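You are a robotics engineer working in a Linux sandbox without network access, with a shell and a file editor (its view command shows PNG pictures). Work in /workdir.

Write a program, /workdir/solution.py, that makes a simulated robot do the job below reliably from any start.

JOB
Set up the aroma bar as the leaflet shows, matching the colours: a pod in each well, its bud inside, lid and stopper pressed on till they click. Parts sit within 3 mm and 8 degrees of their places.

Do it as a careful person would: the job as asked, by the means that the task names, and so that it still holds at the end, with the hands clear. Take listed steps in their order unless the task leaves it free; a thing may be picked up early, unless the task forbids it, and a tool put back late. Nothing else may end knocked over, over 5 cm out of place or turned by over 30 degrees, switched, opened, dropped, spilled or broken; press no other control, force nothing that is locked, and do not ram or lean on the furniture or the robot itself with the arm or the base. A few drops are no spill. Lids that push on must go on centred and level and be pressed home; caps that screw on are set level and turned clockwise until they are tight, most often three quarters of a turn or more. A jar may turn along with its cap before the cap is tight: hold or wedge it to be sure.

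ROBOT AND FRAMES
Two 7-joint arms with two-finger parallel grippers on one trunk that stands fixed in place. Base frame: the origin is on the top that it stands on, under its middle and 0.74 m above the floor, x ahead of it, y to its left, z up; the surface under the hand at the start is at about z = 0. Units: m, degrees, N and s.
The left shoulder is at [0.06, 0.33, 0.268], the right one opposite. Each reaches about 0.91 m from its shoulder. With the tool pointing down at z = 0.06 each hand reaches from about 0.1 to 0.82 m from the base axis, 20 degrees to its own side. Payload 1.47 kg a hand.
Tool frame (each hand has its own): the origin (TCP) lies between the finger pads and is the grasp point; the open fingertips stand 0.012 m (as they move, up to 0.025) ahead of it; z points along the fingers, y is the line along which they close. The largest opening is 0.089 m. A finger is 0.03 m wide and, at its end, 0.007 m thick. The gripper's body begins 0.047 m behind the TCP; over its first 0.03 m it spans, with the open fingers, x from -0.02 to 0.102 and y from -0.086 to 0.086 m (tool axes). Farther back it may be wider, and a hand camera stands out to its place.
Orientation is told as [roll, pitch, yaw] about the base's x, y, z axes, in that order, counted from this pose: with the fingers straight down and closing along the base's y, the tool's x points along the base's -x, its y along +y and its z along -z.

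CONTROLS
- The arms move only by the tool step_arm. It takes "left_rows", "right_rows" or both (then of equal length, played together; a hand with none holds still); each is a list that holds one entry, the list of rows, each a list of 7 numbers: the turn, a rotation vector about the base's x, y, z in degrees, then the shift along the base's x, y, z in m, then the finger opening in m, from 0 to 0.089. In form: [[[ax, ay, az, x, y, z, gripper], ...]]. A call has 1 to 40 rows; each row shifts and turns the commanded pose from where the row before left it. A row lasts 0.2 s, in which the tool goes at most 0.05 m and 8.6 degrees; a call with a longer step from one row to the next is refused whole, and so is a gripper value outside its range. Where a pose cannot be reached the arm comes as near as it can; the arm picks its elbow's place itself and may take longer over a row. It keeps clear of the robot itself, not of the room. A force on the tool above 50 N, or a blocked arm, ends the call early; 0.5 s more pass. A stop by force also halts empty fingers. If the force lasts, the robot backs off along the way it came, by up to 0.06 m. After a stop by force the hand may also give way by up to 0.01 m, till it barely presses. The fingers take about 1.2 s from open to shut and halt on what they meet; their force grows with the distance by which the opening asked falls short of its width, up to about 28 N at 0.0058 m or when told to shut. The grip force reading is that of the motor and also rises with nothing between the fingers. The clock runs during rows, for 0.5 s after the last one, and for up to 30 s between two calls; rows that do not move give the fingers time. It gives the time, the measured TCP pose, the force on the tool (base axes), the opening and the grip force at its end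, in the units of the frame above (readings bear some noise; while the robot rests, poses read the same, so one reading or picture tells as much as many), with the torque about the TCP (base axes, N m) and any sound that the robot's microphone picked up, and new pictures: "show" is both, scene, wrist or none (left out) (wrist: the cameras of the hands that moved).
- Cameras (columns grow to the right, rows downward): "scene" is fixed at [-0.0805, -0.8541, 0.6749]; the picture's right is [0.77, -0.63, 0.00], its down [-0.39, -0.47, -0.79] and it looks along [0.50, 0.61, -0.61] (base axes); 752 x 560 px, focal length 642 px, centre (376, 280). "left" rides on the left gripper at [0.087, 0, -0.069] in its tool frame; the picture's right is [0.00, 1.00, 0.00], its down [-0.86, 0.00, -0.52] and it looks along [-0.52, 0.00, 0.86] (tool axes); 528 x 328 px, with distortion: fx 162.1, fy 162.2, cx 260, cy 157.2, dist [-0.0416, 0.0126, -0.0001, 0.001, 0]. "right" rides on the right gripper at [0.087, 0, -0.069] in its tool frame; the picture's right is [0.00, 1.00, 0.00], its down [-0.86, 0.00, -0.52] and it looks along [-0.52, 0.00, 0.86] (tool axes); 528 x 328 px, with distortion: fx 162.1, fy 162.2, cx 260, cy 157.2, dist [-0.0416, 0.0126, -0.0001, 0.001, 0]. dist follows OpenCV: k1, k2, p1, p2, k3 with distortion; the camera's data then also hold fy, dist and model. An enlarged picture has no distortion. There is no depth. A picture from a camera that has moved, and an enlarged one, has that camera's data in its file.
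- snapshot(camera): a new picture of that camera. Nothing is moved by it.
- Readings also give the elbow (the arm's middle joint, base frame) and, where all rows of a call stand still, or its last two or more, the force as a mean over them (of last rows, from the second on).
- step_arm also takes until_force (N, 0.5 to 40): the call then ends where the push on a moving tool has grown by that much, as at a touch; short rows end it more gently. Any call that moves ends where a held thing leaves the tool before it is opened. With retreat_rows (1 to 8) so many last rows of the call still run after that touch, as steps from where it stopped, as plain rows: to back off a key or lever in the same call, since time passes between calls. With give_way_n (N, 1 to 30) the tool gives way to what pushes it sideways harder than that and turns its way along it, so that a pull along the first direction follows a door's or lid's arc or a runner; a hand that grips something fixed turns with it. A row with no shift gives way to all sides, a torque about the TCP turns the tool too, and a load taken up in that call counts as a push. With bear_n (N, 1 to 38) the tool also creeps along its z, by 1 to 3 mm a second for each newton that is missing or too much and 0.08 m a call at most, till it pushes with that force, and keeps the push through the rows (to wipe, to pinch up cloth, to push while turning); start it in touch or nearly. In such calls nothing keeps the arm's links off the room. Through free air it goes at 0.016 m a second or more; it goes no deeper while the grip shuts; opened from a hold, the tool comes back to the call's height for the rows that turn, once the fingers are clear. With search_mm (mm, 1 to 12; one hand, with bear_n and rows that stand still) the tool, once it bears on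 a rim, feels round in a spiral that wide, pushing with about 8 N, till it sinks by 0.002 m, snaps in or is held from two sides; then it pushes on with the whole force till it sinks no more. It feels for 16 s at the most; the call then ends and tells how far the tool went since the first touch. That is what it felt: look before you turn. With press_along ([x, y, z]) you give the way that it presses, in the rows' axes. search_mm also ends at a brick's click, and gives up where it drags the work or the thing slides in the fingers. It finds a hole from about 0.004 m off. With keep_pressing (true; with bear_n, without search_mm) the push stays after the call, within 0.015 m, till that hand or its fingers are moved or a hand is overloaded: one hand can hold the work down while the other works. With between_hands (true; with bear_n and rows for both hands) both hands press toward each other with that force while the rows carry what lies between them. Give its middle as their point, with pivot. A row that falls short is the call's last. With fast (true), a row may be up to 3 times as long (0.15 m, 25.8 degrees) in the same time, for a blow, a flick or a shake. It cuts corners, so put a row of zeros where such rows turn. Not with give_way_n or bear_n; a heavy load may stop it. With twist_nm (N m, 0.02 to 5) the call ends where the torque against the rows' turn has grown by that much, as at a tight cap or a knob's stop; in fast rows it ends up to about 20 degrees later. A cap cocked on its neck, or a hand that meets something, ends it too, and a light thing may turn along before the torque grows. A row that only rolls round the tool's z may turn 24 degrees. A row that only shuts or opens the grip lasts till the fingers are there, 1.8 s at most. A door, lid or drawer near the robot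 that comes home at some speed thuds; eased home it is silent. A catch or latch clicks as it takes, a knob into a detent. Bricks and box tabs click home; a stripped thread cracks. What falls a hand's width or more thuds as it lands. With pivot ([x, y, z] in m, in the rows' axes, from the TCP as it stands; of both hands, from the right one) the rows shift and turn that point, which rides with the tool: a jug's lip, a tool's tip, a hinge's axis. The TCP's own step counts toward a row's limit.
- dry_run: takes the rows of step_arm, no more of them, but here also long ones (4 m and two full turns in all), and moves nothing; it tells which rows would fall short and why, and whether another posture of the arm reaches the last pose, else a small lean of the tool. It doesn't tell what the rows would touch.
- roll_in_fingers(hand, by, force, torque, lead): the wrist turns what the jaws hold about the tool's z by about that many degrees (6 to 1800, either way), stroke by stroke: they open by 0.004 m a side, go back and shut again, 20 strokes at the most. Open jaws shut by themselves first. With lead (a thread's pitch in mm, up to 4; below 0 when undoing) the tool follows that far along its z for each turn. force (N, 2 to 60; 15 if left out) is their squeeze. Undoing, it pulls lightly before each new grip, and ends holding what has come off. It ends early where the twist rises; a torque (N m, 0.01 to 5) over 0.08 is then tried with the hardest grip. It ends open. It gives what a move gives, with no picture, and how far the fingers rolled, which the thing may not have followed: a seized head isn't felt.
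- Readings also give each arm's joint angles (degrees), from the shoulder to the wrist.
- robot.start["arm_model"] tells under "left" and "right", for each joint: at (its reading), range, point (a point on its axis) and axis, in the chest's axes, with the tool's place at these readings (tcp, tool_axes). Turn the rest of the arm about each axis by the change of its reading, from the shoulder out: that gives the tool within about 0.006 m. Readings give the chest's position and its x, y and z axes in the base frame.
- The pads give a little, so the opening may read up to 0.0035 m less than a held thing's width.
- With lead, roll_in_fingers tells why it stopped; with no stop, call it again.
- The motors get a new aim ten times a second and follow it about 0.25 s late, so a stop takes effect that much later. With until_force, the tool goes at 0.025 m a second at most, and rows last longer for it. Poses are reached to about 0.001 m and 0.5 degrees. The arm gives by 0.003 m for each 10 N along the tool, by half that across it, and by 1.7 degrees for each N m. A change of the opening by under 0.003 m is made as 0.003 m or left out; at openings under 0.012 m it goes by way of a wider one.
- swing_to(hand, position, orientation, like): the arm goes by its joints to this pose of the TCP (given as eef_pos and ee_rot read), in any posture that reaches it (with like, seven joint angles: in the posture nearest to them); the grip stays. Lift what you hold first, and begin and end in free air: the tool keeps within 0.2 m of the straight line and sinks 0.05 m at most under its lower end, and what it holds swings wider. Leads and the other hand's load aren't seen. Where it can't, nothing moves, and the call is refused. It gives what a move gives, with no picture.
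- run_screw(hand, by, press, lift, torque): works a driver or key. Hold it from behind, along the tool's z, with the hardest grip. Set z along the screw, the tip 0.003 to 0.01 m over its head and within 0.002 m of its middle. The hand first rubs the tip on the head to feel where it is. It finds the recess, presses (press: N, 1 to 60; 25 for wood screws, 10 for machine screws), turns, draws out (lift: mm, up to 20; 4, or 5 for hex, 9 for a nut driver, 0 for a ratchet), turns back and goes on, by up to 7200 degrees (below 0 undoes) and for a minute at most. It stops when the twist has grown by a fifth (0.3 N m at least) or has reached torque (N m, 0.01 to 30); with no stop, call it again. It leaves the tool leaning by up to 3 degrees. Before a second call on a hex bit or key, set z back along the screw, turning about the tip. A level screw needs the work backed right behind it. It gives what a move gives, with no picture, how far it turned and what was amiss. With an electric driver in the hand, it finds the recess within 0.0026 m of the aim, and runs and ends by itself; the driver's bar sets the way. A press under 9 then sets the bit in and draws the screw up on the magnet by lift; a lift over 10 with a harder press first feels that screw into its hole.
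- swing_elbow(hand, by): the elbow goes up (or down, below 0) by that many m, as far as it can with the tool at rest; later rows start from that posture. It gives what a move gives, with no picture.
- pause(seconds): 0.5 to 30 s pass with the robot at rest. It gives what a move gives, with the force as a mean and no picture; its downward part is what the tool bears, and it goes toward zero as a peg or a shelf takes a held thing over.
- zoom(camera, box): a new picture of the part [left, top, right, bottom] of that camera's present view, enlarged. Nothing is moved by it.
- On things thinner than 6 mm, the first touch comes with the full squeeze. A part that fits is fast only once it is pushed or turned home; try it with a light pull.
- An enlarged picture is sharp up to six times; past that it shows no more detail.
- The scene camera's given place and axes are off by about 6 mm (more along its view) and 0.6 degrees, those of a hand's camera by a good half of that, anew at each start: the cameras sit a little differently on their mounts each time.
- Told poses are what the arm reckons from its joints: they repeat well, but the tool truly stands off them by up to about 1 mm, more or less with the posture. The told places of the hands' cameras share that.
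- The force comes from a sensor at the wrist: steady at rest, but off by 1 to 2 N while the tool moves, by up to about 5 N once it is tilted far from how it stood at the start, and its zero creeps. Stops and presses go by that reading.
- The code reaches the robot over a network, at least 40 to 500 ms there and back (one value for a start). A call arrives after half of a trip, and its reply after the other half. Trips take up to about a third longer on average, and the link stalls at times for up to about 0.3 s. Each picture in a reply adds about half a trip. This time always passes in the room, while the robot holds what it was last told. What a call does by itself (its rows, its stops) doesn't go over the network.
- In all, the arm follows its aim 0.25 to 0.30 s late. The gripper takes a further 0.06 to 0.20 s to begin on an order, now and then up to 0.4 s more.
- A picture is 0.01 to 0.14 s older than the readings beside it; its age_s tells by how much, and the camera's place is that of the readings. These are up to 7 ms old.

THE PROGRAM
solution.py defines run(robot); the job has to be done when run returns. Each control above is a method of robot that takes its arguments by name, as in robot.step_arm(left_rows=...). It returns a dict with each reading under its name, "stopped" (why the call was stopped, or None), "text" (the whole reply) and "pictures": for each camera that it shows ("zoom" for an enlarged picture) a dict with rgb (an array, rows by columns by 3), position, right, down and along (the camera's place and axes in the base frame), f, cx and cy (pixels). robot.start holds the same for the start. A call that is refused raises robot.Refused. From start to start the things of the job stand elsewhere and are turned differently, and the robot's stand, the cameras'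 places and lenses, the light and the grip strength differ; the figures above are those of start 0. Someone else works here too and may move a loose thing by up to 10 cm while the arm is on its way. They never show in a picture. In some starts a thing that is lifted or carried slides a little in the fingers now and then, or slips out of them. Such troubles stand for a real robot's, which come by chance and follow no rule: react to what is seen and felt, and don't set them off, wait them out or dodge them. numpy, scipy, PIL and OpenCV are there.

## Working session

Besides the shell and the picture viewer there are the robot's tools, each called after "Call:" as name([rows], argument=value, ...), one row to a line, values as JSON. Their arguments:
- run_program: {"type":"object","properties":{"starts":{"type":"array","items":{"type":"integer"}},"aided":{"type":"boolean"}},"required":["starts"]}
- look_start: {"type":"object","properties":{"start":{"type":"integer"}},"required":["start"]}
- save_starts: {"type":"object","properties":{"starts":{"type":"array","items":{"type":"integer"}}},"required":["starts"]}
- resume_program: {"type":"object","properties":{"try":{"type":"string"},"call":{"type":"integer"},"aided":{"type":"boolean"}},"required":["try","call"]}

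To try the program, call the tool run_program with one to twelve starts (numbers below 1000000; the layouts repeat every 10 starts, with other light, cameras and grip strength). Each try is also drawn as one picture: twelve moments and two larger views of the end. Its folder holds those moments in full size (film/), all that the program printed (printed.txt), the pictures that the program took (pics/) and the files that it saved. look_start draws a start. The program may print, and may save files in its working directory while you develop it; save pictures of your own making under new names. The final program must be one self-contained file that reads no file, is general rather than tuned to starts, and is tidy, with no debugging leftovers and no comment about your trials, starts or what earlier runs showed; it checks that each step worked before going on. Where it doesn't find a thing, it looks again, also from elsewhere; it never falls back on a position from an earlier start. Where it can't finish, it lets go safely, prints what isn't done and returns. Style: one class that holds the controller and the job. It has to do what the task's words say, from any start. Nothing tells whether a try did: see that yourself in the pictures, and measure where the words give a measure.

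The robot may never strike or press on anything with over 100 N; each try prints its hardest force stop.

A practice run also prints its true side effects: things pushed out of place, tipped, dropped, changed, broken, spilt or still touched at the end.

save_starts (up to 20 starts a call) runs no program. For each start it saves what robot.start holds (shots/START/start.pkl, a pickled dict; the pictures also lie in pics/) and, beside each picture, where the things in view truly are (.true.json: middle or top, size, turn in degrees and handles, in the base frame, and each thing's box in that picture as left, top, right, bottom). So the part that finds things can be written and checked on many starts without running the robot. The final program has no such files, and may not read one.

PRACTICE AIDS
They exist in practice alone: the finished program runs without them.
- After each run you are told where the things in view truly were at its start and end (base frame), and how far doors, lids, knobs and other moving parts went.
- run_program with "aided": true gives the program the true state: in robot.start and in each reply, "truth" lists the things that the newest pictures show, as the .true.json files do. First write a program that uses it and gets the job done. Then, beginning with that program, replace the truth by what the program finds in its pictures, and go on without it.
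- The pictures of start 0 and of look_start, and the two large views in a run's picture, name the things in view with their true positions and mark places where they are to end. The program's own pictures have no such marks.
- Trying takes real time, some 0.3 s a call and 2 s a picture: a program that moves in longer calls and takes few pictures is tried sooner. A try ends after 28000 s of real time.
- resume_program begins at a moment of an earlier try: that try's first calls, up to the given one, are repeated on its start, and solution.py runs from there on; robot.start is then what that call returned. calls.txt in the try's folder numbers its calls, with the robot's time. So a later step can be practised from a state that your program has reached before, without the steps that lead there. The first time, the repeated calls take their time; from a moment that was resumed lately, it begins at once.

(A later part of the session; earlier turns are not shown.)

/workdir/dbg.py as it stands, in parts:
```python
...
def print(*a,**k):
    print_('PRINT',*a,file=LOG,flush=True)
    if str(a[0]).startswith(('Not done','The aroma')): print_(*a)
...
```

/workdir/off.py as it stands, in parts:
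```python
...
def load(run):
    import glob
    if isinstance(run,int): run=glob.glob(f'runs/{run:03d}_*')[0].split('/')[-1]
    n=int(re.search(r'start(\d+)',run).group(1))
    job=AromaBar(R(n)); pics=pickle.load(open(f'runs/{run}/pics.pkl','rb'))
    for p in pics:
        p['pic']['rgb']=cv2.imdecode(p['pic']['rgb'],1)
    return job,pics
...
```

Call:
run_program(starts=[150,151,152,153,154,155,156,157,158,159])

```text
start 150: the program ran to its end; ended at 719 s after 543 calls; force stops 0; side effects: none; picture: runs/053_start150/film.png
truly, at the start (base frame, m): aroma plinth middle [0.259, -0.128, 0.014], turned -50.0 degrees; aroma pod middle [0.189, 0.075, 0.024], turned -90.0 degrees; sample bud middle [0.463, -0.155, 0.014], turned -7.0 degrees; aroma pod middle [0.579, 0.162, 0.024], turned 42.0 degrees; sample bud middle [0.457, -0.041, 0.014], turned 5.0 degrees; aroma pod middle [0.483, 0.161, 0.024], turned 82.0 degrees; sample bud middle [0.46, -0.097, 0.014], turned 17.0 degrees; pod lid middle [0.259, -0.542, 0.007], turned 14.0 degrees; pod stopper middle [0.28, -0.424, 0.011], turned 68.0 degrees; pod lid middle [0.322, -0.348, 0.007], turned 71.0 degrees; pod stopper middle [0.483, -0.553, 0.011], turned 145.0 degrees; pod lid middle [0.449, -0.453, 0.007], turned -104.0 degrees; pod stopper middle [0.446, -0.235, 0.011], turned 177.0 degrees; sample dish middle [0.459, -0.098, 0.006], turned -87.0 degrees; leaflet middle [0.641, -0.158, 0.133], turned -93.0 degrees; stopper block middle [0.455, -0.315, 0.008], turned -90.0 degrees
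truly, at the end (base frame, m): aroma plinth middle [0.259, -0.128, 0.014], turned -50.0 degrees; aroma pod middle [0.208, -0.046, 0.042], turned -122.0 degrees; sample bud middle [0.206, -0.04, 0.044], turned 18.0 degrees; aroma pod middle [0.269, -0.119, 0.042], turned -18.0 degrees; sample bud middle [0.267, -0.117, 0.044], turned 19.0 degrees; aroma pod middle [0.33, -0.192, 0.042], turned 67.0 degrees; sample bud middle [0.326, -0.188, 0.044], turned 39.0 degrees; pod lid middle [0.208, -0.046, 0.067], turned 30.0 degrees; pod stopper middle [0.208, -0.046, 0.078], turned 144.0 degrees; pod lid middle [0.269, -0.119, 0.067], turned 131.0 degrees; pod stopper middle [0.269, -0.119, 0.078], turned -80.0 degrees; pod lid middle [0.33, -0.192, 0.067], turned -89.0 degrees; pod stopper middle [0.33, -0.192, 0.078], turned 141.0 degrees
The aroma bar is set up.

start 151: the program ran to its end; ended at 721 s after 476 calls; force stops 0; side effects: none; picture: runs/053_start151/film.png
truly, at the start (base frame, m): aroma plinth middle [0.269, 0.285, 0.014], turned 42.0 degrees; aroma pod middle [0.729, 0.257, 0.024], turned -127.0 degrees; sample bud middle [0.444, 0.147, 0.014], turned -55.0 degrees; aroma pod middle [0.665, 0.399, 0.024], turned -102.0 degrees; sample bud middle [0.525, 0.227, 0.014], turned -43.0 degrees; aroma pod middle [0.438, 0.281, 0.024], turned -45.0 degrees; sample bud middle [0.485, 0.187, 0.014], turned -31.0 degrees; pod lid middle [0.194, 0.043, 0.007], turned -59.0 degrees; pod stopper middle [0.328, 0.127, 0.011], turned 152.0 degrees; pod lid middle [0.069, -0.116, 0.007], turned 71.0 degrees; pod stopper middle [0.122, 0.141, 0.011], turned 10.0 degrees; pod lid middle [0.193, -0.167, 0.007], turned 165.0 degrees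; pod stopper middle [0.235, 0.107, 0.011], turned 66.0 degrees; leaflet middle [0.563, 0.004, 0.133], turned -136.0 degrees; stopper block middle [0.311, 0.021, 0.008], turned -135.0 degrees; sample dish middle [0.484, 0.187, 0.006], turned -135.0 degrees
truly, at the end (base frame, m): aroma plinth middle [0.269, 0.285, 0.014], turned 42.0 degrees; aroma pod middle [0.191, 0.228, 0.042], turned 113.0 degrees; sample bud middle [0.191, 0.234, 0.044], turned -173.0 degrees; aroma pod middle [0.261, 0.293, 0.042], turned -41.0 degrees; sample bud middle [0.262, 0.292, 0.044], turned -164.0 degrees; aroma pod middle [0.332, 0.358, 0.042], turned -14.0 degrees; sample bud middle [0.325, 0.361, 0.044], turned 71.0 degrees; pod lid middle [0.191, 0.228, 0.067], turned -135.0 degrees; pod stopper middle [0.191, 0.228, 0.078], turned -132.0 degrees; pod lid middle [0.261, 0.293, 0.067], turned 71.0 degrees; pod stopper middle [0.261, 0.293, 0.078], turned 25.0 degrees; pod lid middle [0.332, 0.358, 0.067], turned -44.0 degrees; pod stopper middle [0.332, 0.358, 0.078], turned 171.0 degrees
The aroma bar is set up.

start 152: the program ran to its end; ended at 755 s after 473 calls; force stops 0; side effects: none; picture: runs/053_start152/film.png
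truly, at the start (base frame, m): aroma plinth middle [0.284, -0.254, 0.014], turned 102.0 degrees; aroma pod middle [0.092, -0.146, 0.024], turned -145.0 degrees; sample bud middle [0.421, -0.075, 0.014], turned 42.0 degrees; aroma pod middle [0.293, 0.17, 0.024], turned -67.0 degrees; sample bud middle [0.331, -0.004, 0.014], turned 54.0 degrees; aroma pod middle [0.179, 0.088, 0.024], turned 101.0 degrees; sample bud middle [0.376, -0.04, 0.014], turned 66.0 degrees; pod lid middle [0.666, -0.517, 0.007], turned 82.0 degrees; pod stopper middle [0.466, -0.382, 0.011], turned -137.0 degrees; pod lid middle [0.594, -0.357, 0.007], turned 140.0 degrees; pod stopper middle [0.551, -0.286, 0.011], turned 112.0 degrees; pod lid middle [0.779, -0.249, 0.007], turned 17.0 degrees; pod stopper middle [0.607, -0.165, 0.011], turned 2.0 degrees; leaflet middle [0.601, 0.033, 0.133], turned -45.0 degrees; sample dish middle [0.376, -0.04, 0.006], turned -38.0 degrees; stopper block middle [0.545, -0.184, 0.008], turned -45.0 degrees
truly, at the end (base frame, m): aroma plinth middle [0.284, -0.254, 0.014], turned 102.0 degrees; aroma pod middle [0.293, -0.35, 0.042], turned -145.0 degrees; sample bud middle [0.292, -0.356, 0.044], turned -14.0 degrees; aroma pod middle [0.274, -0.256, 0.042], turned -172.0 degrees; sample bud middle [0.274, -0.253, 0.044], turned 18.0 degrees; aroma pod middle [0.253, -0.162, 0.042], turned 101.0 degrees; sample bud middle [0.254, -0.162, 0.044], turned 80.0 degrees; pod lid middle [0.293, -0.35, 0.067], turned 172.0 degrees; pod stopper middle [0.293, -0.35, 0.078], turned -167.0 degrees; pod lid middle [0.274, -0.256, 0.067], turned 124.0 degrees; pod stopper middle [0.274, -0.256, 0.078], turned 67.0 degrees; pod lid middle [0.253, -0.162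, 0.067], turned 152.0 degrees; pod stopper middle [0.253, -0.162, 0.078], turned 17.0 degrees; vape box middle [0.007, 0.658, 0.011], turned -11.0 degrees
The aroma bar is set up.

start 153: the program ran to its end; ended at 709 s after 478 calls; force stops 0; side effects: none; picture: runs/053_start153/film.png
truly, at the start (base frame, m): aroma plinth middle [0.248, -0.205, 0.014], turned 75.0 degrees; aroma pod middle [0.189, -0.001, 0.024], turned 105.0 degrees; sample bud middle [0.378, -0.021, 0.014], turned 31.0 degrees; aroma pod middle [0.09, 0.105, 0.024], turned 149.0 degrees; sample bud middle [0.304, 0.065, 0.014], turned 43.0 degrees; aroma pod middle [0.336, 0.215, 0.024], turned -77.0 degrees; sample bud middle [0.341, 0.022, 0.014], turned 55.0 degrees; pod lid middle [0.566, -0.501, 0.007], turned -120.0 degrees; pod stopper middle [0.757, -0.366, 0.011], turned 103.0 degrees; pod lid middle [0.766, -0.186, 0.007], turned -140.0 degrees; pod stopper middle [0.431, -0.077, 0.011], turned 165.0 degrees; pod lid middle [0.416, -0.366, 0.007], turned -153.0 degrees; pod stopper middle [0.564, -0.401, 0.011], turned 29.0 degrees; leaflet middle [0.593, 0.042, 0.133], turned -45.0 degrees; sample dish middle [0.34, 0.021, 0.006], turned -49.0 degrees; stopper block middle [0.545, -0.184, 0.008], turned -45.0 degrees
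truly, at the end (base frame, m): aroma plinth middle [0.248, -0.205, 0.014], turned 75.0 degrees; aroma pod middle [0.212, -0.294, 0.042], turned 44.0 degrees; sample bud middle [0.214, -0.297, 0.044], turned -120.0 degrees; aroma pod middle [0.237, -0.202, 0.042], turned 149.0 degrees; sample bud middle [0.235, -0.199, 0.044], turned 21.0 degrees; aroma pod middle [0.263, -0.111, 0.042], turned -121.0 degrees; sample bud middle [0.269, -0.112, 0.044], turned 71.0 degrees; pod lid middle [0.212, -0.294, 0.067], turned -135.0 degrees; pod stopper middle [0.212, -0.294, 0.078], turned -123.0 degrees; pod lid middle [0.237, -0.202, 0.067], turned 115.0 degrees; pod stopper middle [0.237, -0.202, 0.078], turned -150.0 degrees; pod lid middle [0.263, -0.111, 0.067], turned -155.0 degrees; pod stopper middle [0.263, -0.111, 0.078], turned 43.0 degrees
The aroma bar is set up.

start 154: the program ran to its end; ended at 696 s after 511 calls; force stops 0; side effects: none; picture: runs/053_start154/film.png
truly, at the start (base frame, m): aroma plinth middle [0.307, -0.314, 0.014], turned 28.0 degrees; aroma pod middle [0.194, -0.021, 0.024], turned 56.0 degrees; sample bud middle [0.404, -0.075, 0.014], turned 28.0 degrees; aroma pod middle [0.188, -0.194, 0.024], turned 175.0 degrees; sample bud middle [0.333, 0.015, 0.014], turned 40.0 degrees; aroma pod middle [0.28, 0.126, 0.024], turned -60.0 degrees; sample bud middle [0.369, -0.03, 0.014], turned 52.0 degrees; pod lid middle [0.72, -0.304, 0.007], turned -152.0 degrees; pod stopper middle [0.461, -0.192, 0.011], turned -30.0 degrees; pod lid middle [0.491, -0.37, 0.007], turned -45.0 degrees; pod stopper middle [0.522, -0.249, 0.011], turned -173.0 degrees; pod lid middle [0.627, -0.387, 0.007], turned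 -25.0 degrees; pod stopper middle [0.562, -0.358, 0.011], turned -73.0 degrees; sample dish middle [0.368, -0.03, 0.006], turned -52.0 degrees; leaflet middle [0.596, 0.024, 0.133], turned -49.0 degrees; stopper block middle [0.544, -0.184, 0.008], turned -45.0 degrees
truly, at the end (base frame, m): aroma plinth middle [0.307, -0.314, 0.014], turned 28.0 degrees; aroma pod middle [0.218, -0.348, 0.042], turned -68.0 degrees; sample bud middle [0.22, -0.341, 0.044], turned -12.0 degrees; aroma pod middle [0.302, -0.304, 0.042], turned 175.0 degrees; sample bud middle [0.302, -0.3, 0.044], turned -46.0 degrees; aroma pod middle [0.386, -0.259, 0.042], turned 120.0 degrees; sample bud middle [0.387, -0.257, 0.044], turned -4.0 degrees; pod lid middle [0.218, -0.348, 0.067], turned -77.0 degrees; pod stopper middle [0.218, -0.348, 0.078], turned -45.0 degrees; pod lid middle [0.302, -0.304, 0.067], turned -45.0 degrees; pod stopper middle [0.302, -0.304, 0.078], turned 157.0 degrees; pod lid middle [0.386, -0.259, 0.067], turned -54.0 degrees; pod stopper middle [0.386, -0.259, 0.078], turned -28.0 degrees
The aroma bar is set up.

start 155: the program ran to its end; ended at 762 s after 513 calls; force stops 0; side effects: none; picture: runs/053_start155/film.png
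truly, at the start (base frame, m): aroma plinth middle [0.295, 0.126, 0.014], turned -139.0 degrees; aroma pod middle [0.482, 0.363, 0.024], turned -97.0 degrees; sample bud middle [0.426, 0.03, 0.014], turned -53.0 degrees; aroma pod middle [0.702, 0.239, 0.024], turned -129.0 degrees; sample bud middle [0.503, 0.114, 0.014], turned -41.0 degrees; aroma pod middle [0.593, 0.248, 0.024], turned -38.0 degrees; sample bud middle [0.465, 0.072, 0.014], turned -29.0 degrees; pod lid middle [-0.01, -0.111, 0.007], turned 158.0 degrees; pod stopper middle [0.166, 0.144, 0.011], turned -117.0 degrees; pod lid middle [0.151, -0.107, 0.007], turned 44.0 degrees; pod stopper middle [0.178, -0.022, 0.011], turned -157.0 degrees; pod lid middle [0.225, -0.214, 0.007], turned -40.0 degrees; pod stopper middle [0.168, -0.181, 0.011], turned 72.0 degrees; leaflet middle [0.575, -0.057, 0.133], turned -133.0 degrees; sample dish middle [0.464, 0.072, 0.006], turned -133.0 degrees; stopper block middle [0.311, -0.049, 0.008], turned -135.0 degrees
truly, at the end (base frame, m): aroma plinth middle [0.295, 0.126, 0.014], turned -139.0 degrees; aroma pod middle [0.375, 0.179, 0.042], turned -97.0 degrees; sample bud middle [0.378, 0.183, 0.044], turned -23.0 degrees; aroma pod middle [0.303, 0.117, 0.042], turned -84.0 degrees; sample bud middle [0.304, 0.117, 0.044], turned -49.0 degrees; aroma pod middle [0.23, 0.055, 0.042], turned -68.0 degrees; sample bud middle [0.233, 0.058, 0.044], turned -44.0 degrees; pod lid middle [0.375, 0.179, 0.067], turned 128.0 degrees; pod stopper middle [0.375, 0.179, 0.078], turned -117.0 degrees; pod lid middle [0.303, 0.117, 0.067], turned 105.0 degrees; pod stopper middle [0.303, 0.117, 0.078], turned -128.0 degrees; pod lid middle [0.23, 0.055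, 0.067], turned -40.0 degrees; pod stopper middle [0.23, 0.055, 0.078], turned 27.0 degrees
The aroma bar is set up.

start 156: the program ran to its end; ended at 706 s after 483 calls; force stops 0; side effects: none; picture: runs/053_start156/film.png
truly, at the start (base frame, m): aroma plinth middle [0.334, -0.322, 0.014], turned 100.0 degrees; aroma pod middle [0.076, -0.086, 0.024], turned 78.0 degrees; sample bud middle [0.362, -0.036, 0.014], turned 47.0 degrees; aroma pod middle [0.217, 0.134, 0.024], turned -174.0 degrees; sample bud middle [0.267, 0.027, 0.014], turned 59.0 degrees; aroma pod middle [0.208, -0.137, 0.024], turned -71.0 degrees; sample bud middle [0.314, -0.005, 0.014], turned 71.0 degrees; pod lid middle [0.613, -0.447, 0.007], turned 33.0 degrees; pod stopper middle [0.475, -0.457, 0.011], turned 41.0 degrees; pod lid middle [0.753, -0.338, 0.007], turned -113.0 degrees; pod stopper middle [0.468, -0.068, 0.011], turned -2.0 degrees; pod lid middle [0.648, -0.247, 0.007], turned 42.0 degrees; pod stopper middle [0.531, -0.249, 0.011], turned 35.0 degrees; leaflet middle [0.6, 0.029, 0.133], turned -47.0 degrees; sample dish middle [0.314, -0.005, 0.006], turned -33.0 degrees; stopper block middle [0.545, -0.184, 0.008], turned -45.0 degrees
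truly, at the end (base frame, m): aroma plinth middle [0.334, -0.322, 0.014], turned 100.0 degrees; aroma pod middle [0.339, -0.418, 0.042], turned 18.0 degrees; sample bud middle [0.341, -0.417, 0.044], turned 32.0 degrees; aroma pod middle [0.323, -0.324, 0.042], turned 127.0 degrees; sample bud middle [0.321, -0.328, 0.044], turned -57.0 degrees; aroma pod middle [0.307, -0.23, 0.042], turned -101.0 degrees; sample bud middle [0.308, -0.227, 0.044], turned 68.0 degrees; pod lid middle [0.339, -0.418, 0.067], turned 78.0 degrees; pod stopper middle [0.339, -0.418, 0.078], turned 71.0 degrees; pod lid middle [0.323, -0.324, 0.067], turned 156.0 degrees; pod stopper middle [0.323, -0.324, 0.078], turned -2.0 degrees; pod lid middle [0.307, -0.23, 0.067], turned -3.0 degrees; pod stopper middle [0.307, -0.23, 0.078], turned 80.0 degrees; vape box middle [0.007, 0.658, 0.011], turned -11.0 degrees
The aroma bar is set up.

start 157: the program ran to its end; ended at 684 s after 514 calls; force stops 0; side effects: none; picture: runs/053_start157/film.png
truly, at the start (base frame, m): aroma plinth middle [0.349, 0.359, 0.014], turned 51.0 degrees; aroma pod middle [0.683, 0.385, 0.024], turned -48.0 degrees; sample bud middle [0.397, 0.141, 0.014], turned -52.0 degrees; aroma pod middle [0.505, 0.329, 0.024], turned -147.0 degrees; sample bud middle [0.474, 0.225, 0.014], turned -40.0 degrees; aroma pod middle [0.567, 0.507, 0.024], turned -54.0 degrees; sample bud middle [0.436, 0.183, 0.014], turned -28.0 degrees; pod lid middle [0.091, 0.114, 0.007], turned -177.0 degrees; pod stopper middle [0.386, 0.04, 0.011], turned -125.0 degrees; pod lid middle [0.24, -0.155, 0.007], turned 44.0 degrees; pod stopper middle [0.243, 0.175, 0.011], turned 131.0 degrees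; pod lid middle [0.354, -0.094, 0.007], turned -96.0 degrees; pod stopper middle [0.394, 0.256, 0.011], turned -81.0 degrees; leaflet middle [0.593, 0.062, 0.133], turned -133.0 degrees; stopper block middle [0.311, 0.021, 0.008], turned -135.0 degrees; sample dish middle [0.435, 0.184, 0.006], turned -132.0 degrees
truly, at the end (base frame, m): aroma plinth middle [0.349, 0.359, 0.014], turned 51.0 degrees; aroma pod middle [0.281, 0.292, 0.042], turned -125.0 degrees; sample bud middle [0.281, 0.29, 0.044], turned -42.0 degrees; aroma pod middle [0.34, 0.366, 0.042], turned -162.0 degrees; sample bud middle [0.344, 0.366, 0.044], turned -51.0 degrees; aroma pod middle [0.4, 0.441, 0.042], turned -84.0 degrees; sample bud middle [0.399, 0.441, 0.044], turned 44.0 degrees; pod lid middle [0.281, 0.292, 0.067], turned 122.0 degrees; pod stopper middle [0.281, 0.292, 0.078], turned 101.0 degrees; pod lid middle [0.34, 0.366, 0.067], turned -167.0 degrees; pod stopper middle [0.34, 0.366, 0.078], turned 131.0 degrees; pod lid middle [0.4, 0.441, 0.067], turned 39.0 degrees; pod stopper middle [0.4, 0.441, 0.078], turned -51.0 degrees
The aroma bar is set up.

start 158: the program ran to its end; ended at 815 s after 578 calls; force stops 0; side effects: none; picture: runs/053_start158/film.png
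truly, at the start (base frame, m): aroma plinth middle [0.253, -0.114, 0.014], turned -54.0 degrees; aroma pod middle [0.092, 0.039, 0.024], turned -36.0 degrees; sample bud middle [0.317, 0.035, 0.014], turned 33.0 degrees; aroma pod middle [0.331, 0.277, 0.024], turned 97.0 degrees; sample bud middle [0.239, 0.118, 0.014], turned 45.0 degrees; aroma pod middle [0.097, 0.199, 0.024], turned 148.0 degrees; sample bud middle [0.278, 0.077, 0.014], turned 57.0 degrees; pod lid middle [0.536, -0.396, 0.007], turned 159.0 degrees; pod stopper middle [0.409, -0.011, 0.011], turned 71.0 degrees; pod lid middle [0.43, -0.252, 0.007], turned -35.0 degrees; pod stopper middle [0.498, -0.299, 0.011], turned -12.0 degrees; pod lid middle [0.604, -0.283, 0.007], turned 139.0 degrees; pod stopper middle [0.328, -0.393, 0.011], turned 162.0 degrees; leaflet middle [0.534, 0.062, 0.133], turned -43.0 degrees; stopper block middle [0.474, -0.113, 0.008], turned -45.0 degrees; sample dish middle [0.277, 0.076, 0.006], turned -47.0 degrees
truly, at the end (base frame, m): aroma plinth middle [0.253, -0.114, 0.014], turned -54.0 degrees; aroma pod middle [0.207, -0.03, 0.042], turned -36.0 degrees; sample bud middle [0.21, -0.037, 0.044], turned 14.0 degrees; aroma pod middle [0.264, -0.106, 0.042], turned -8.0 degrees; sample bud middle [0.267, -0.111, 0.044], turned 22.0 degrees; aroma pod middle [0.32, -0.184, 0.042], turned -110.0 degrees; sample bud middle [0.319, -0.186, 0.044], turned 91.0 degrees; pod lid middle [0.207, -0.03, 0.067], turned 173.0 degrees; pod stopper middle [0.207, -0.03, 0.078], turned 71.0 degrees; pod lid middle [0.264, -0.106, 0.067], turned 25.0 degrees; pod stopper middle [0.264, -0.106, 0.078], turned -12.0 degrees; pod lid middle [0.32, -0.184, 0.067],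 turned -179.0 degrees; pod stopper middle [0.32, -0.184, 0.078], turned 176.0 degrees; flower tin middle [0.184, 0.481, 0.023], turned -80.0 degrees
The violet stopper: it slipped out of the fingers.
The aroma bar is set up.

start 159: the program ran to its end; ended at 648 s after 514 calls; force stops 0; side effects: none; picture: runs/053_start159/film.png
truly, at the start (base frame, m): aroma plinth middle [0.348, -0.217, 0.014], turned -34.0 degrees; aroma pod middle [0.123, -0.058, 0.024], turned -156.0 degrees; sample bud middle [0.443, -0.096, 0.014], turned 26.0 degrees; aroma pod middle [0.305, 0.099, 0.024], turned -133.0 degrees; sample bud middle [0.375, -0.004, 0.014], turned 38.0 degrees; aroma pod middle [0.188, 0.042, 0.024], turned -47.0 degrees; sample bud middle [0.409, -0.05, 0.014], turned 50.0 degrees; pod lid middle [0.74, -0.398, 0.007], turned -9.0 degrees; pod stopper middle [0.515, -0.404, 0.011], turned 151.0 degrees; pod lid middle [0.538, -0.318, 0.007], turned -45.0 degrees; pod stopper middle [0.446, -0.411, 0.011], turned -101.0 degrees; pod lid middle [0.638, -0.335, 0.007], turned -159.0 degrees; pod stopper middle [0.499, -0.207, 0.011], turned 160.0 degrees; leaflet middle [0.583, 0.052, 0.133], turned -47.0 degrees; sample dish middle [0.409, -0.05, 0.006], turned -54.0 degrees; stopper block middle [0.545, -0.184, 0.008], turned -45.0 degrees
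truly, at the end (base frame, m): aroma plinth middle [0.348, -0.217, 0.014], turned -34.0 degrees; aroma pod middle [0.277, -0.153, 0.042], turned -156.0 degrees; sample bud middle [0.275, -0.155, 0.044], turned 75.0 degrees; aroma pod middle [0.356, -0.207, 0.042], turned 167.0 degrees; sample bud middle [0.355, -0.204, 0.044], turned 63.0 degrees; aroma pod middle [0.434, -0.261, 0.042], turned -39.0 degrees; sample bud middle [0.432, -0.254, 0.044], turned -172.0 degrees; pod lid middle [0.277, -0.153, 0.067], turned 111.0 degrees; pod stopper middle [0.277, -0.153, 0.078], turned -119.0 degrees; pod lid middle [0.356, -0.207, 0.067], turned 0.0 degrees; pod stopper middle [0.356, -0.207, 0.078], turned -86.0 degrees; pod lid middle [0.434, -0.261, 0.067], turned -114.0 degrees; pod stopper middle [0.434, -0.261, 0.078], turned 160.0 degrees
The violet pod: it slipped out of the fingers.
The aroma bar is set up.
```

```bash
cd /workdir; ls runs/053_start150/film | tail -4; python3 - <<'E'
import numpy as np, cv2, glob
D={150:((.259,-.128,-50),[(.208,-.046),(.269,-.119),(.33,-.192)],[(.206,-.04),(.267,-.117),(.326,-.188)]),
151:((.269,.285,42),[(.191,.228),(.261,.293),(.332,.358)],[(.191,.234),(.262,.292),(.325,.361)]),
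152:((.284,-.254,102),[(.293,-.35),(.274,-.256),(.253,-.162)],[(.292,-.356),(.274,-.253),(.254,-.162)]),
153:((.248,-.205,75),[(.212,-.294),(.237,-.202),(.263,-.111)],[(.214,-.297),(.235,-.199),(.269,-.112)]),
154:((.307,-.314,28),[(.218,-.348),(.302,-.304),(.386,-.259)],[(.22,-.341),(.302,-.3),(.387,-.257)]),
155:((.295,.126,-139),[(.375,.179),(.303,.117),(.23,.055)],[(.378,.183),(.304,.117),(.233,.058)]),
156:((.334,-.322,100),[(.339,-.418),(.323,-.324),(.307,-.23)],[(.341,-.417),(.321,-.328),(.308,-.227)]),
157:((.349,.359,51),[(.281,.292),(.34,.366),(.4,.441)],[(.281,.29),(.344,.366),(.399,.441)]),
158:((.253,-.114,-54),[(.207,-.03),(.264,-.106),(.32,-.184)],[(.21,-.037),(.267,-.111),(.319,-.186)]),
159:((.348,-.217,-34),[(.277,-.153),(.356,-.207),(.434,-.261)],[(.275,-.155),(.355,-.204),(.432,-.254)])}
for k,((x,y,a),P,B) in D.items():
    a=np.radians(a);R=np.array([[np.cos(a),-np.sin(a)],[np.sin(a),np.cos(a)]])
    W=np.array([R@[w,.012]+[x,y] for w in(-.095,0,.095)])
    print(k,'pod/lid/stopper',(np.linalg.norm(W-P,axis=1)*1000).round(1),'bud',(np.linalg.norm(np.array(B)-P,axis=1)*1000).round(1))
ims=[]
for k in D:
    fs=sorted(glob.glob(f'runs/053_start{k}/pics/*_zoom.png'),key=lambda f:int(f.split('/')[-1].split('_')[0]))
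    f=sorted(glob.glob(f'runs/053_start{k}/film/*'))
    im=cv2.imread(f[11]);im=cv2.resize(im,(451,336),interpolation=cv2.INTER_AREA);cv2.putText(im,str(k),(4,20),0,.7,(0,255,255),2);ims.append(im)
ims+= [np.zeros_like(ims[0])]*2
cv2.imwrite('v/ends.png',np.vstack([np.hstack(ims[i:i+4]) for i in (0,4,8)]))
E
python3 -c "
import json;d=json.load(open('shots/0/pics/000_scene.true.json'))
print(json.dumps(d)[:2500])"
```

```text
08_399s.png
09_550s.png
10_645s.png
11_719s.png
150 pod/lid/stopper [1.7 1.5 1.3] bud [6.3 2.8 5.7]
151 pod/lid/stopper [2.4 0.9 0.7] bud [6.  1.4 7.6]
152 pod/lid/stopper [1.1 1.8 1.6] bud [6.1 3.  1. ]
153 pod/lid/stopper [0.4 0.6 2.2] bud [3.6 3.6 6.1]
154 pod/lid/stopper [0.5 0.9 0.8] bud [7.3 4.  2.2]
155 pod/lid/stopper [0.5 0.1 1.2] bud [5.  1.  4.2]
156 pod/lid/stopper [0.5 0.8 1.4] bud [2.2 4.5 3.2]
157 pod/lid/stopper [1.3 0.6 0.8] bud [2. 4. 1.]
158 pod/lid/stopper [0.2 1.6 1.5] bud [7.6 5.8 2.2]
159 pod/lid/stopper [1.4 1.3 1. ] bud [2.8 3.2 7.3]
{"time_s": 0.0, "things": [{"name": "aroma plinth", "centre": [0.259, -0.128, 0.014], "size": [0.3, 0.116, 0.028], "yaw": -50.0, "tilt": 0, "foot_top_z": [0.0, 0.028], "box": [198, 282, 355, 357]}, {"name": "sample bud", "centre": [0.463, -0.154, 0.014], "size": [0.036, 0.023, 0.02], "yaw": -7.0, "tilt": 0, "foot_top_z": [0.004, 0.024], "box": [354, 267, 374, 280]}, {"name": "aroma pod", "centre": [0.579, 0.163, 0.024], "size": [0.056, 0.056, 0.048], "yaw": 42.0, "tilt": 0, "foot_top_z": [0.0, 0.048], "box": [300, 163, 328, 195]}, {"name": "sample bud", "centre": [0.457, -0.04, 0.014], "size": [0.036, 0.023, 0.02], "yaw": 5.0, "tilt": 0, "foot_top_z": [0.004, 0.024], "box": [315, 239, 332, 253]}, {"name": "aroma pod", "centre": [0.483, 0.161, 0.024], "size": [0.056, 0.056, 0.048], "yaw": 82.0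, "tilt": 0, "foot_top_z": [0.0, 0.048], "box": [261, 177, 291, 211]}, {"name": "sample bud", "centre": [0.46, -0.097, 0.014], "size": [0.036, 0.023, 0.02], "yaw": 17.0, "tilt": 0, "foot_top_z": [0.004, 0.024], "box": [335, 251, 351, 266]}, {"name": "pod lid", "centre": [0.259, -0.542, 0.007], "size": [0.058, 0.058, 0.014], "yaw": 14.0, "tilt": 0, "foot_top_z": [0.0, 0.014], "box": [410, 469, 460, 518]}, {"name": "pod stopper", "centre": [0.28, -0.424, 0.011], "size": [0.02, 0.02, 0.021], "yaw": 68.0, "tilt": 0, "foot_top_z": [0.0, 0.021], "box": [376, 412, 392, 430]}, {"name": "pod lid", "centre": [0.322, -0.348, 0.007], "size": [0.058, 0.058, 0.014], "yaw": 71.0, "tilt": 0, "foot_top_z": [0.0, 0.014], "box": [352, 360, 393, 396]}, {"name": "pod stopper", "centre": [0.483, -0.553, 0.011], "size": [0.02, 0.02, 0.021], "yaw": 145.0, "tilt": 0, "foot_top_z": [0.0, 0.021], "box": [553, 395, 569, 413]}, {"name": "pod lid", "centre": [0.449, -0.453, 0.007], "size": [0.058, 0.058, 0.014], "yaw": -104.0, "tilt": 0, "foot_top_z": [0.0, 0.014], "box": [467, 359, 509, 395]}, {"name": "pod stopper", "centre": [0.446, -0.234, 0.011], "size": [0.02, 0.02, 0.021], "yaw": 177.0, "tilt": 180, "foot_top_z": [0.0, 0.021], "box": [382, 295, 394, 308]}, {"name": "stopper block", "centre": [0.455, -0.315, 0.008], "size": [0.14, 0.05, 0.016], "yaw": -90.0, "tilt": 0, "foot_top_z": [0.0, 0.016], "box": [384, 294, 469, 360]}, {"name": "leaflet", "centre": [0.641, -0.158, 0.133], "size": [0.42, 0.193, 0.265], "yaw": -93.0, "tilt": 0, "foot_top_z": [0.0, 0.265], "box": [336, 65, 575, 323]}, {"name": "sample dish", "centre": [0.459, -0.097, 0.006], "size": [0.2, 0.08, 0.011], "yaw": -87.0, "tilt
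```

View /workdir/v/ends.png

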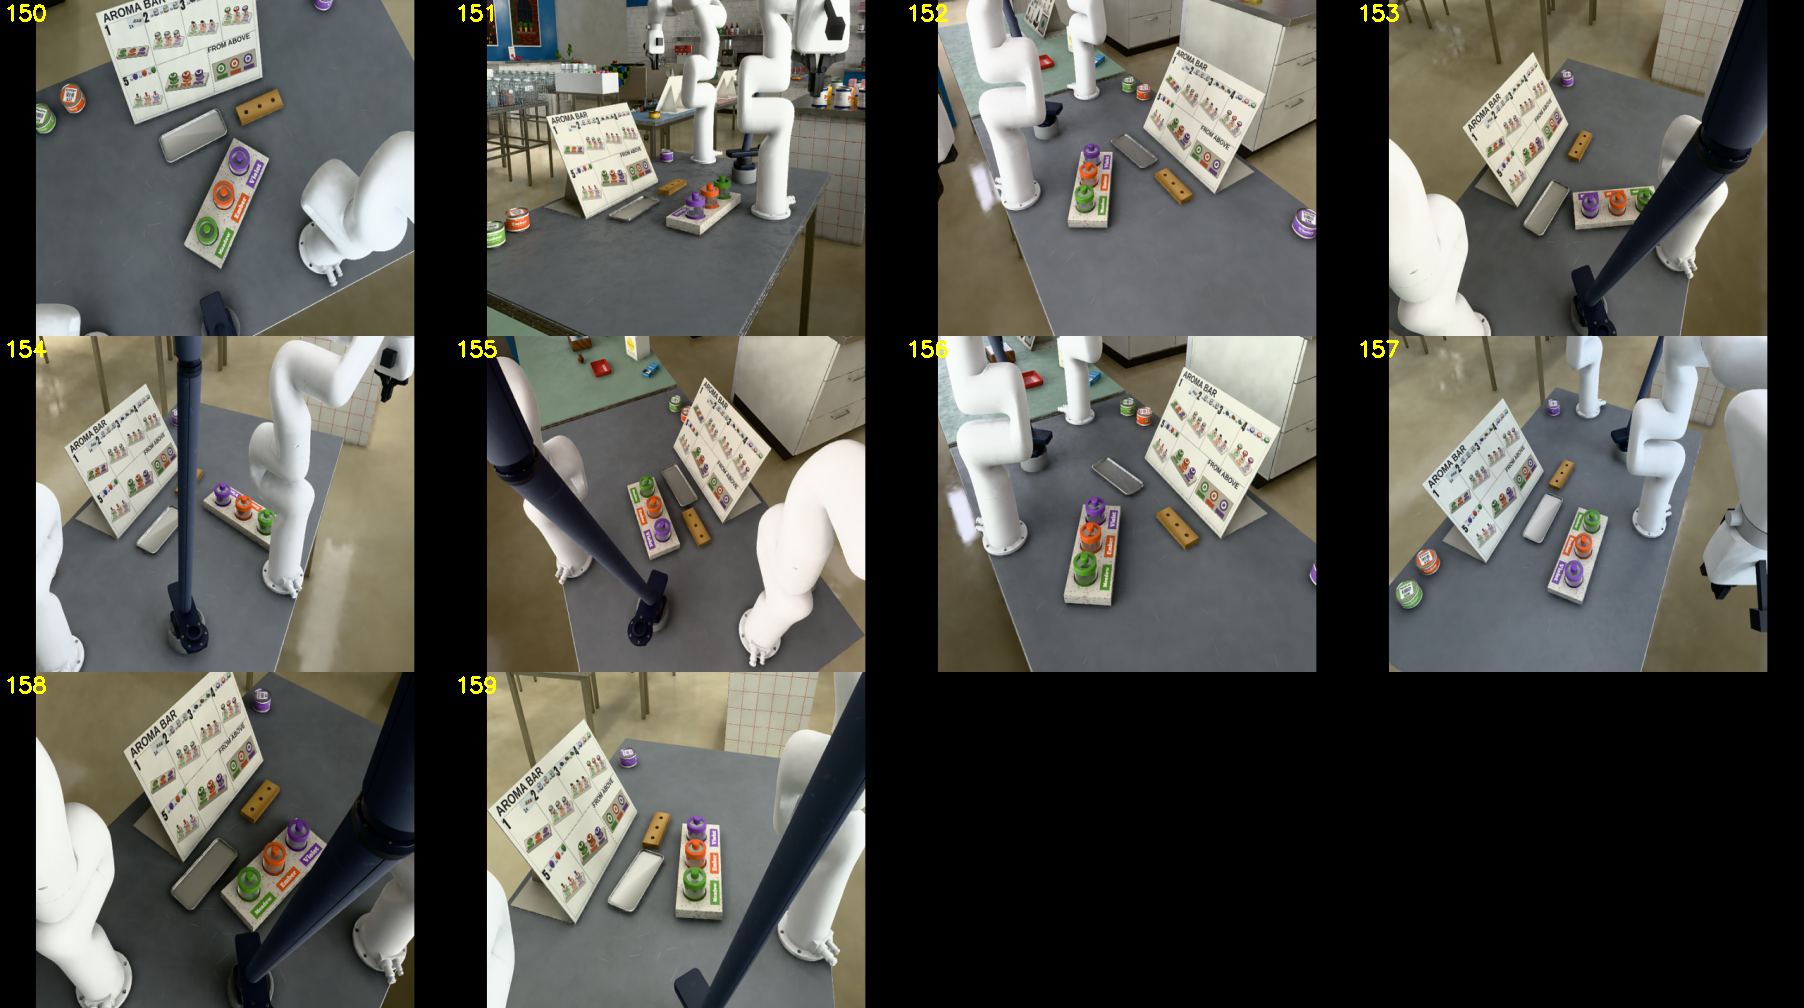

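```bash
cd /workdir && ls start0/pics; python3 -c "
import json;d=json.load(open('shots/0/pics/000_scene.true.json'));print(d.keys(),{k for t in d['things'] for k in t},{t['name'] for t in d['things']})"; ls v | head -80; ls runs/001*/pics runs/000*/pics 2>/dev/null | head -40
```

```text
000_left.json
000_left.png
000_right.json
000_right.png
000_scene.json
000_scene.png
dict_keys(['time_s', 'things']) {'tilt', 'name', 'yaw', 'box', 'centre', 'foot_top_z', 'size'} {'flower tin', 'aroma pod', 'sample dish', 'leaflet', 'pod lid', 'stopper block', 'sample bud', 'pod stopper', 'aroma plinth'}
a.png
b.png
buds.pkl
ends.png
m0.png
m1.png
m2.png
o.png
pod.pkl
```

View /workdir/start0/pics/000_scene.png

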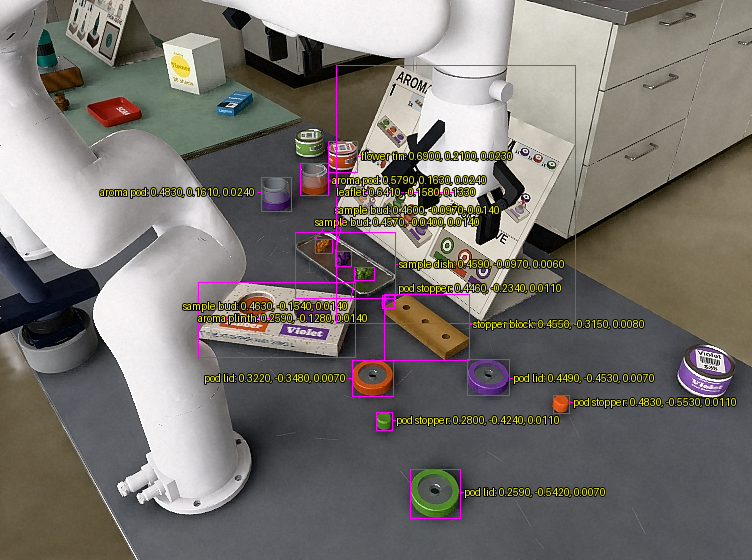

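```bash
cd /workdir && ls runs | head -5; for d in $(ls runs | head -3); do ls runs/$d runs/$d/pics 2>/dev/null | head -12; done; python3 - <<'E'
import cv2,glob,numpy as np
a=cv2.imread(sorted(glob.glob('runs/053_start159/film/*'))[11])
b=cv2.imread(sorted(glob.glob('runs/053_start150/film/*'))[11])
print(a.shape,b.shape)
h,w=a.shape[:2]
A=cv2.resize(a[int(.17*h):int(.66*h),int(.08*w):int(.46*w)],(850,820),interpolation=cv2.INTER_CUBIC)
B=cv2.resize(b[0:int(.42*h),int(.2*w):int(.62*w)],(1000,820),interpolation=cv2.INTER_CUBIC)
cv2.imwrite('v/leaf.png',np.hstack([A,B]))
E
```

```text
002_start8
003_start8
004_start8
005_start5
006_start9
runs/002_start8:
calls.txt
film
film.png
pics
printed.txt
solution.py

runs/002_start8/pics:
000_left.json
000_left.png
000_right.json
runs/003_start8:
pics

runs/003_start8/pics:
000_left.json
000_left.png
000_right.json
000_right.png
000_scene.json
000_scene.png
runs/004_start8:
calls.txt
film
film.png
pics
printed.txt
solution.py

runs/004_start8/pics:
000_left.json
000_left.png
000_right.json
(400, 640, 3) (400, 640, 3)
```

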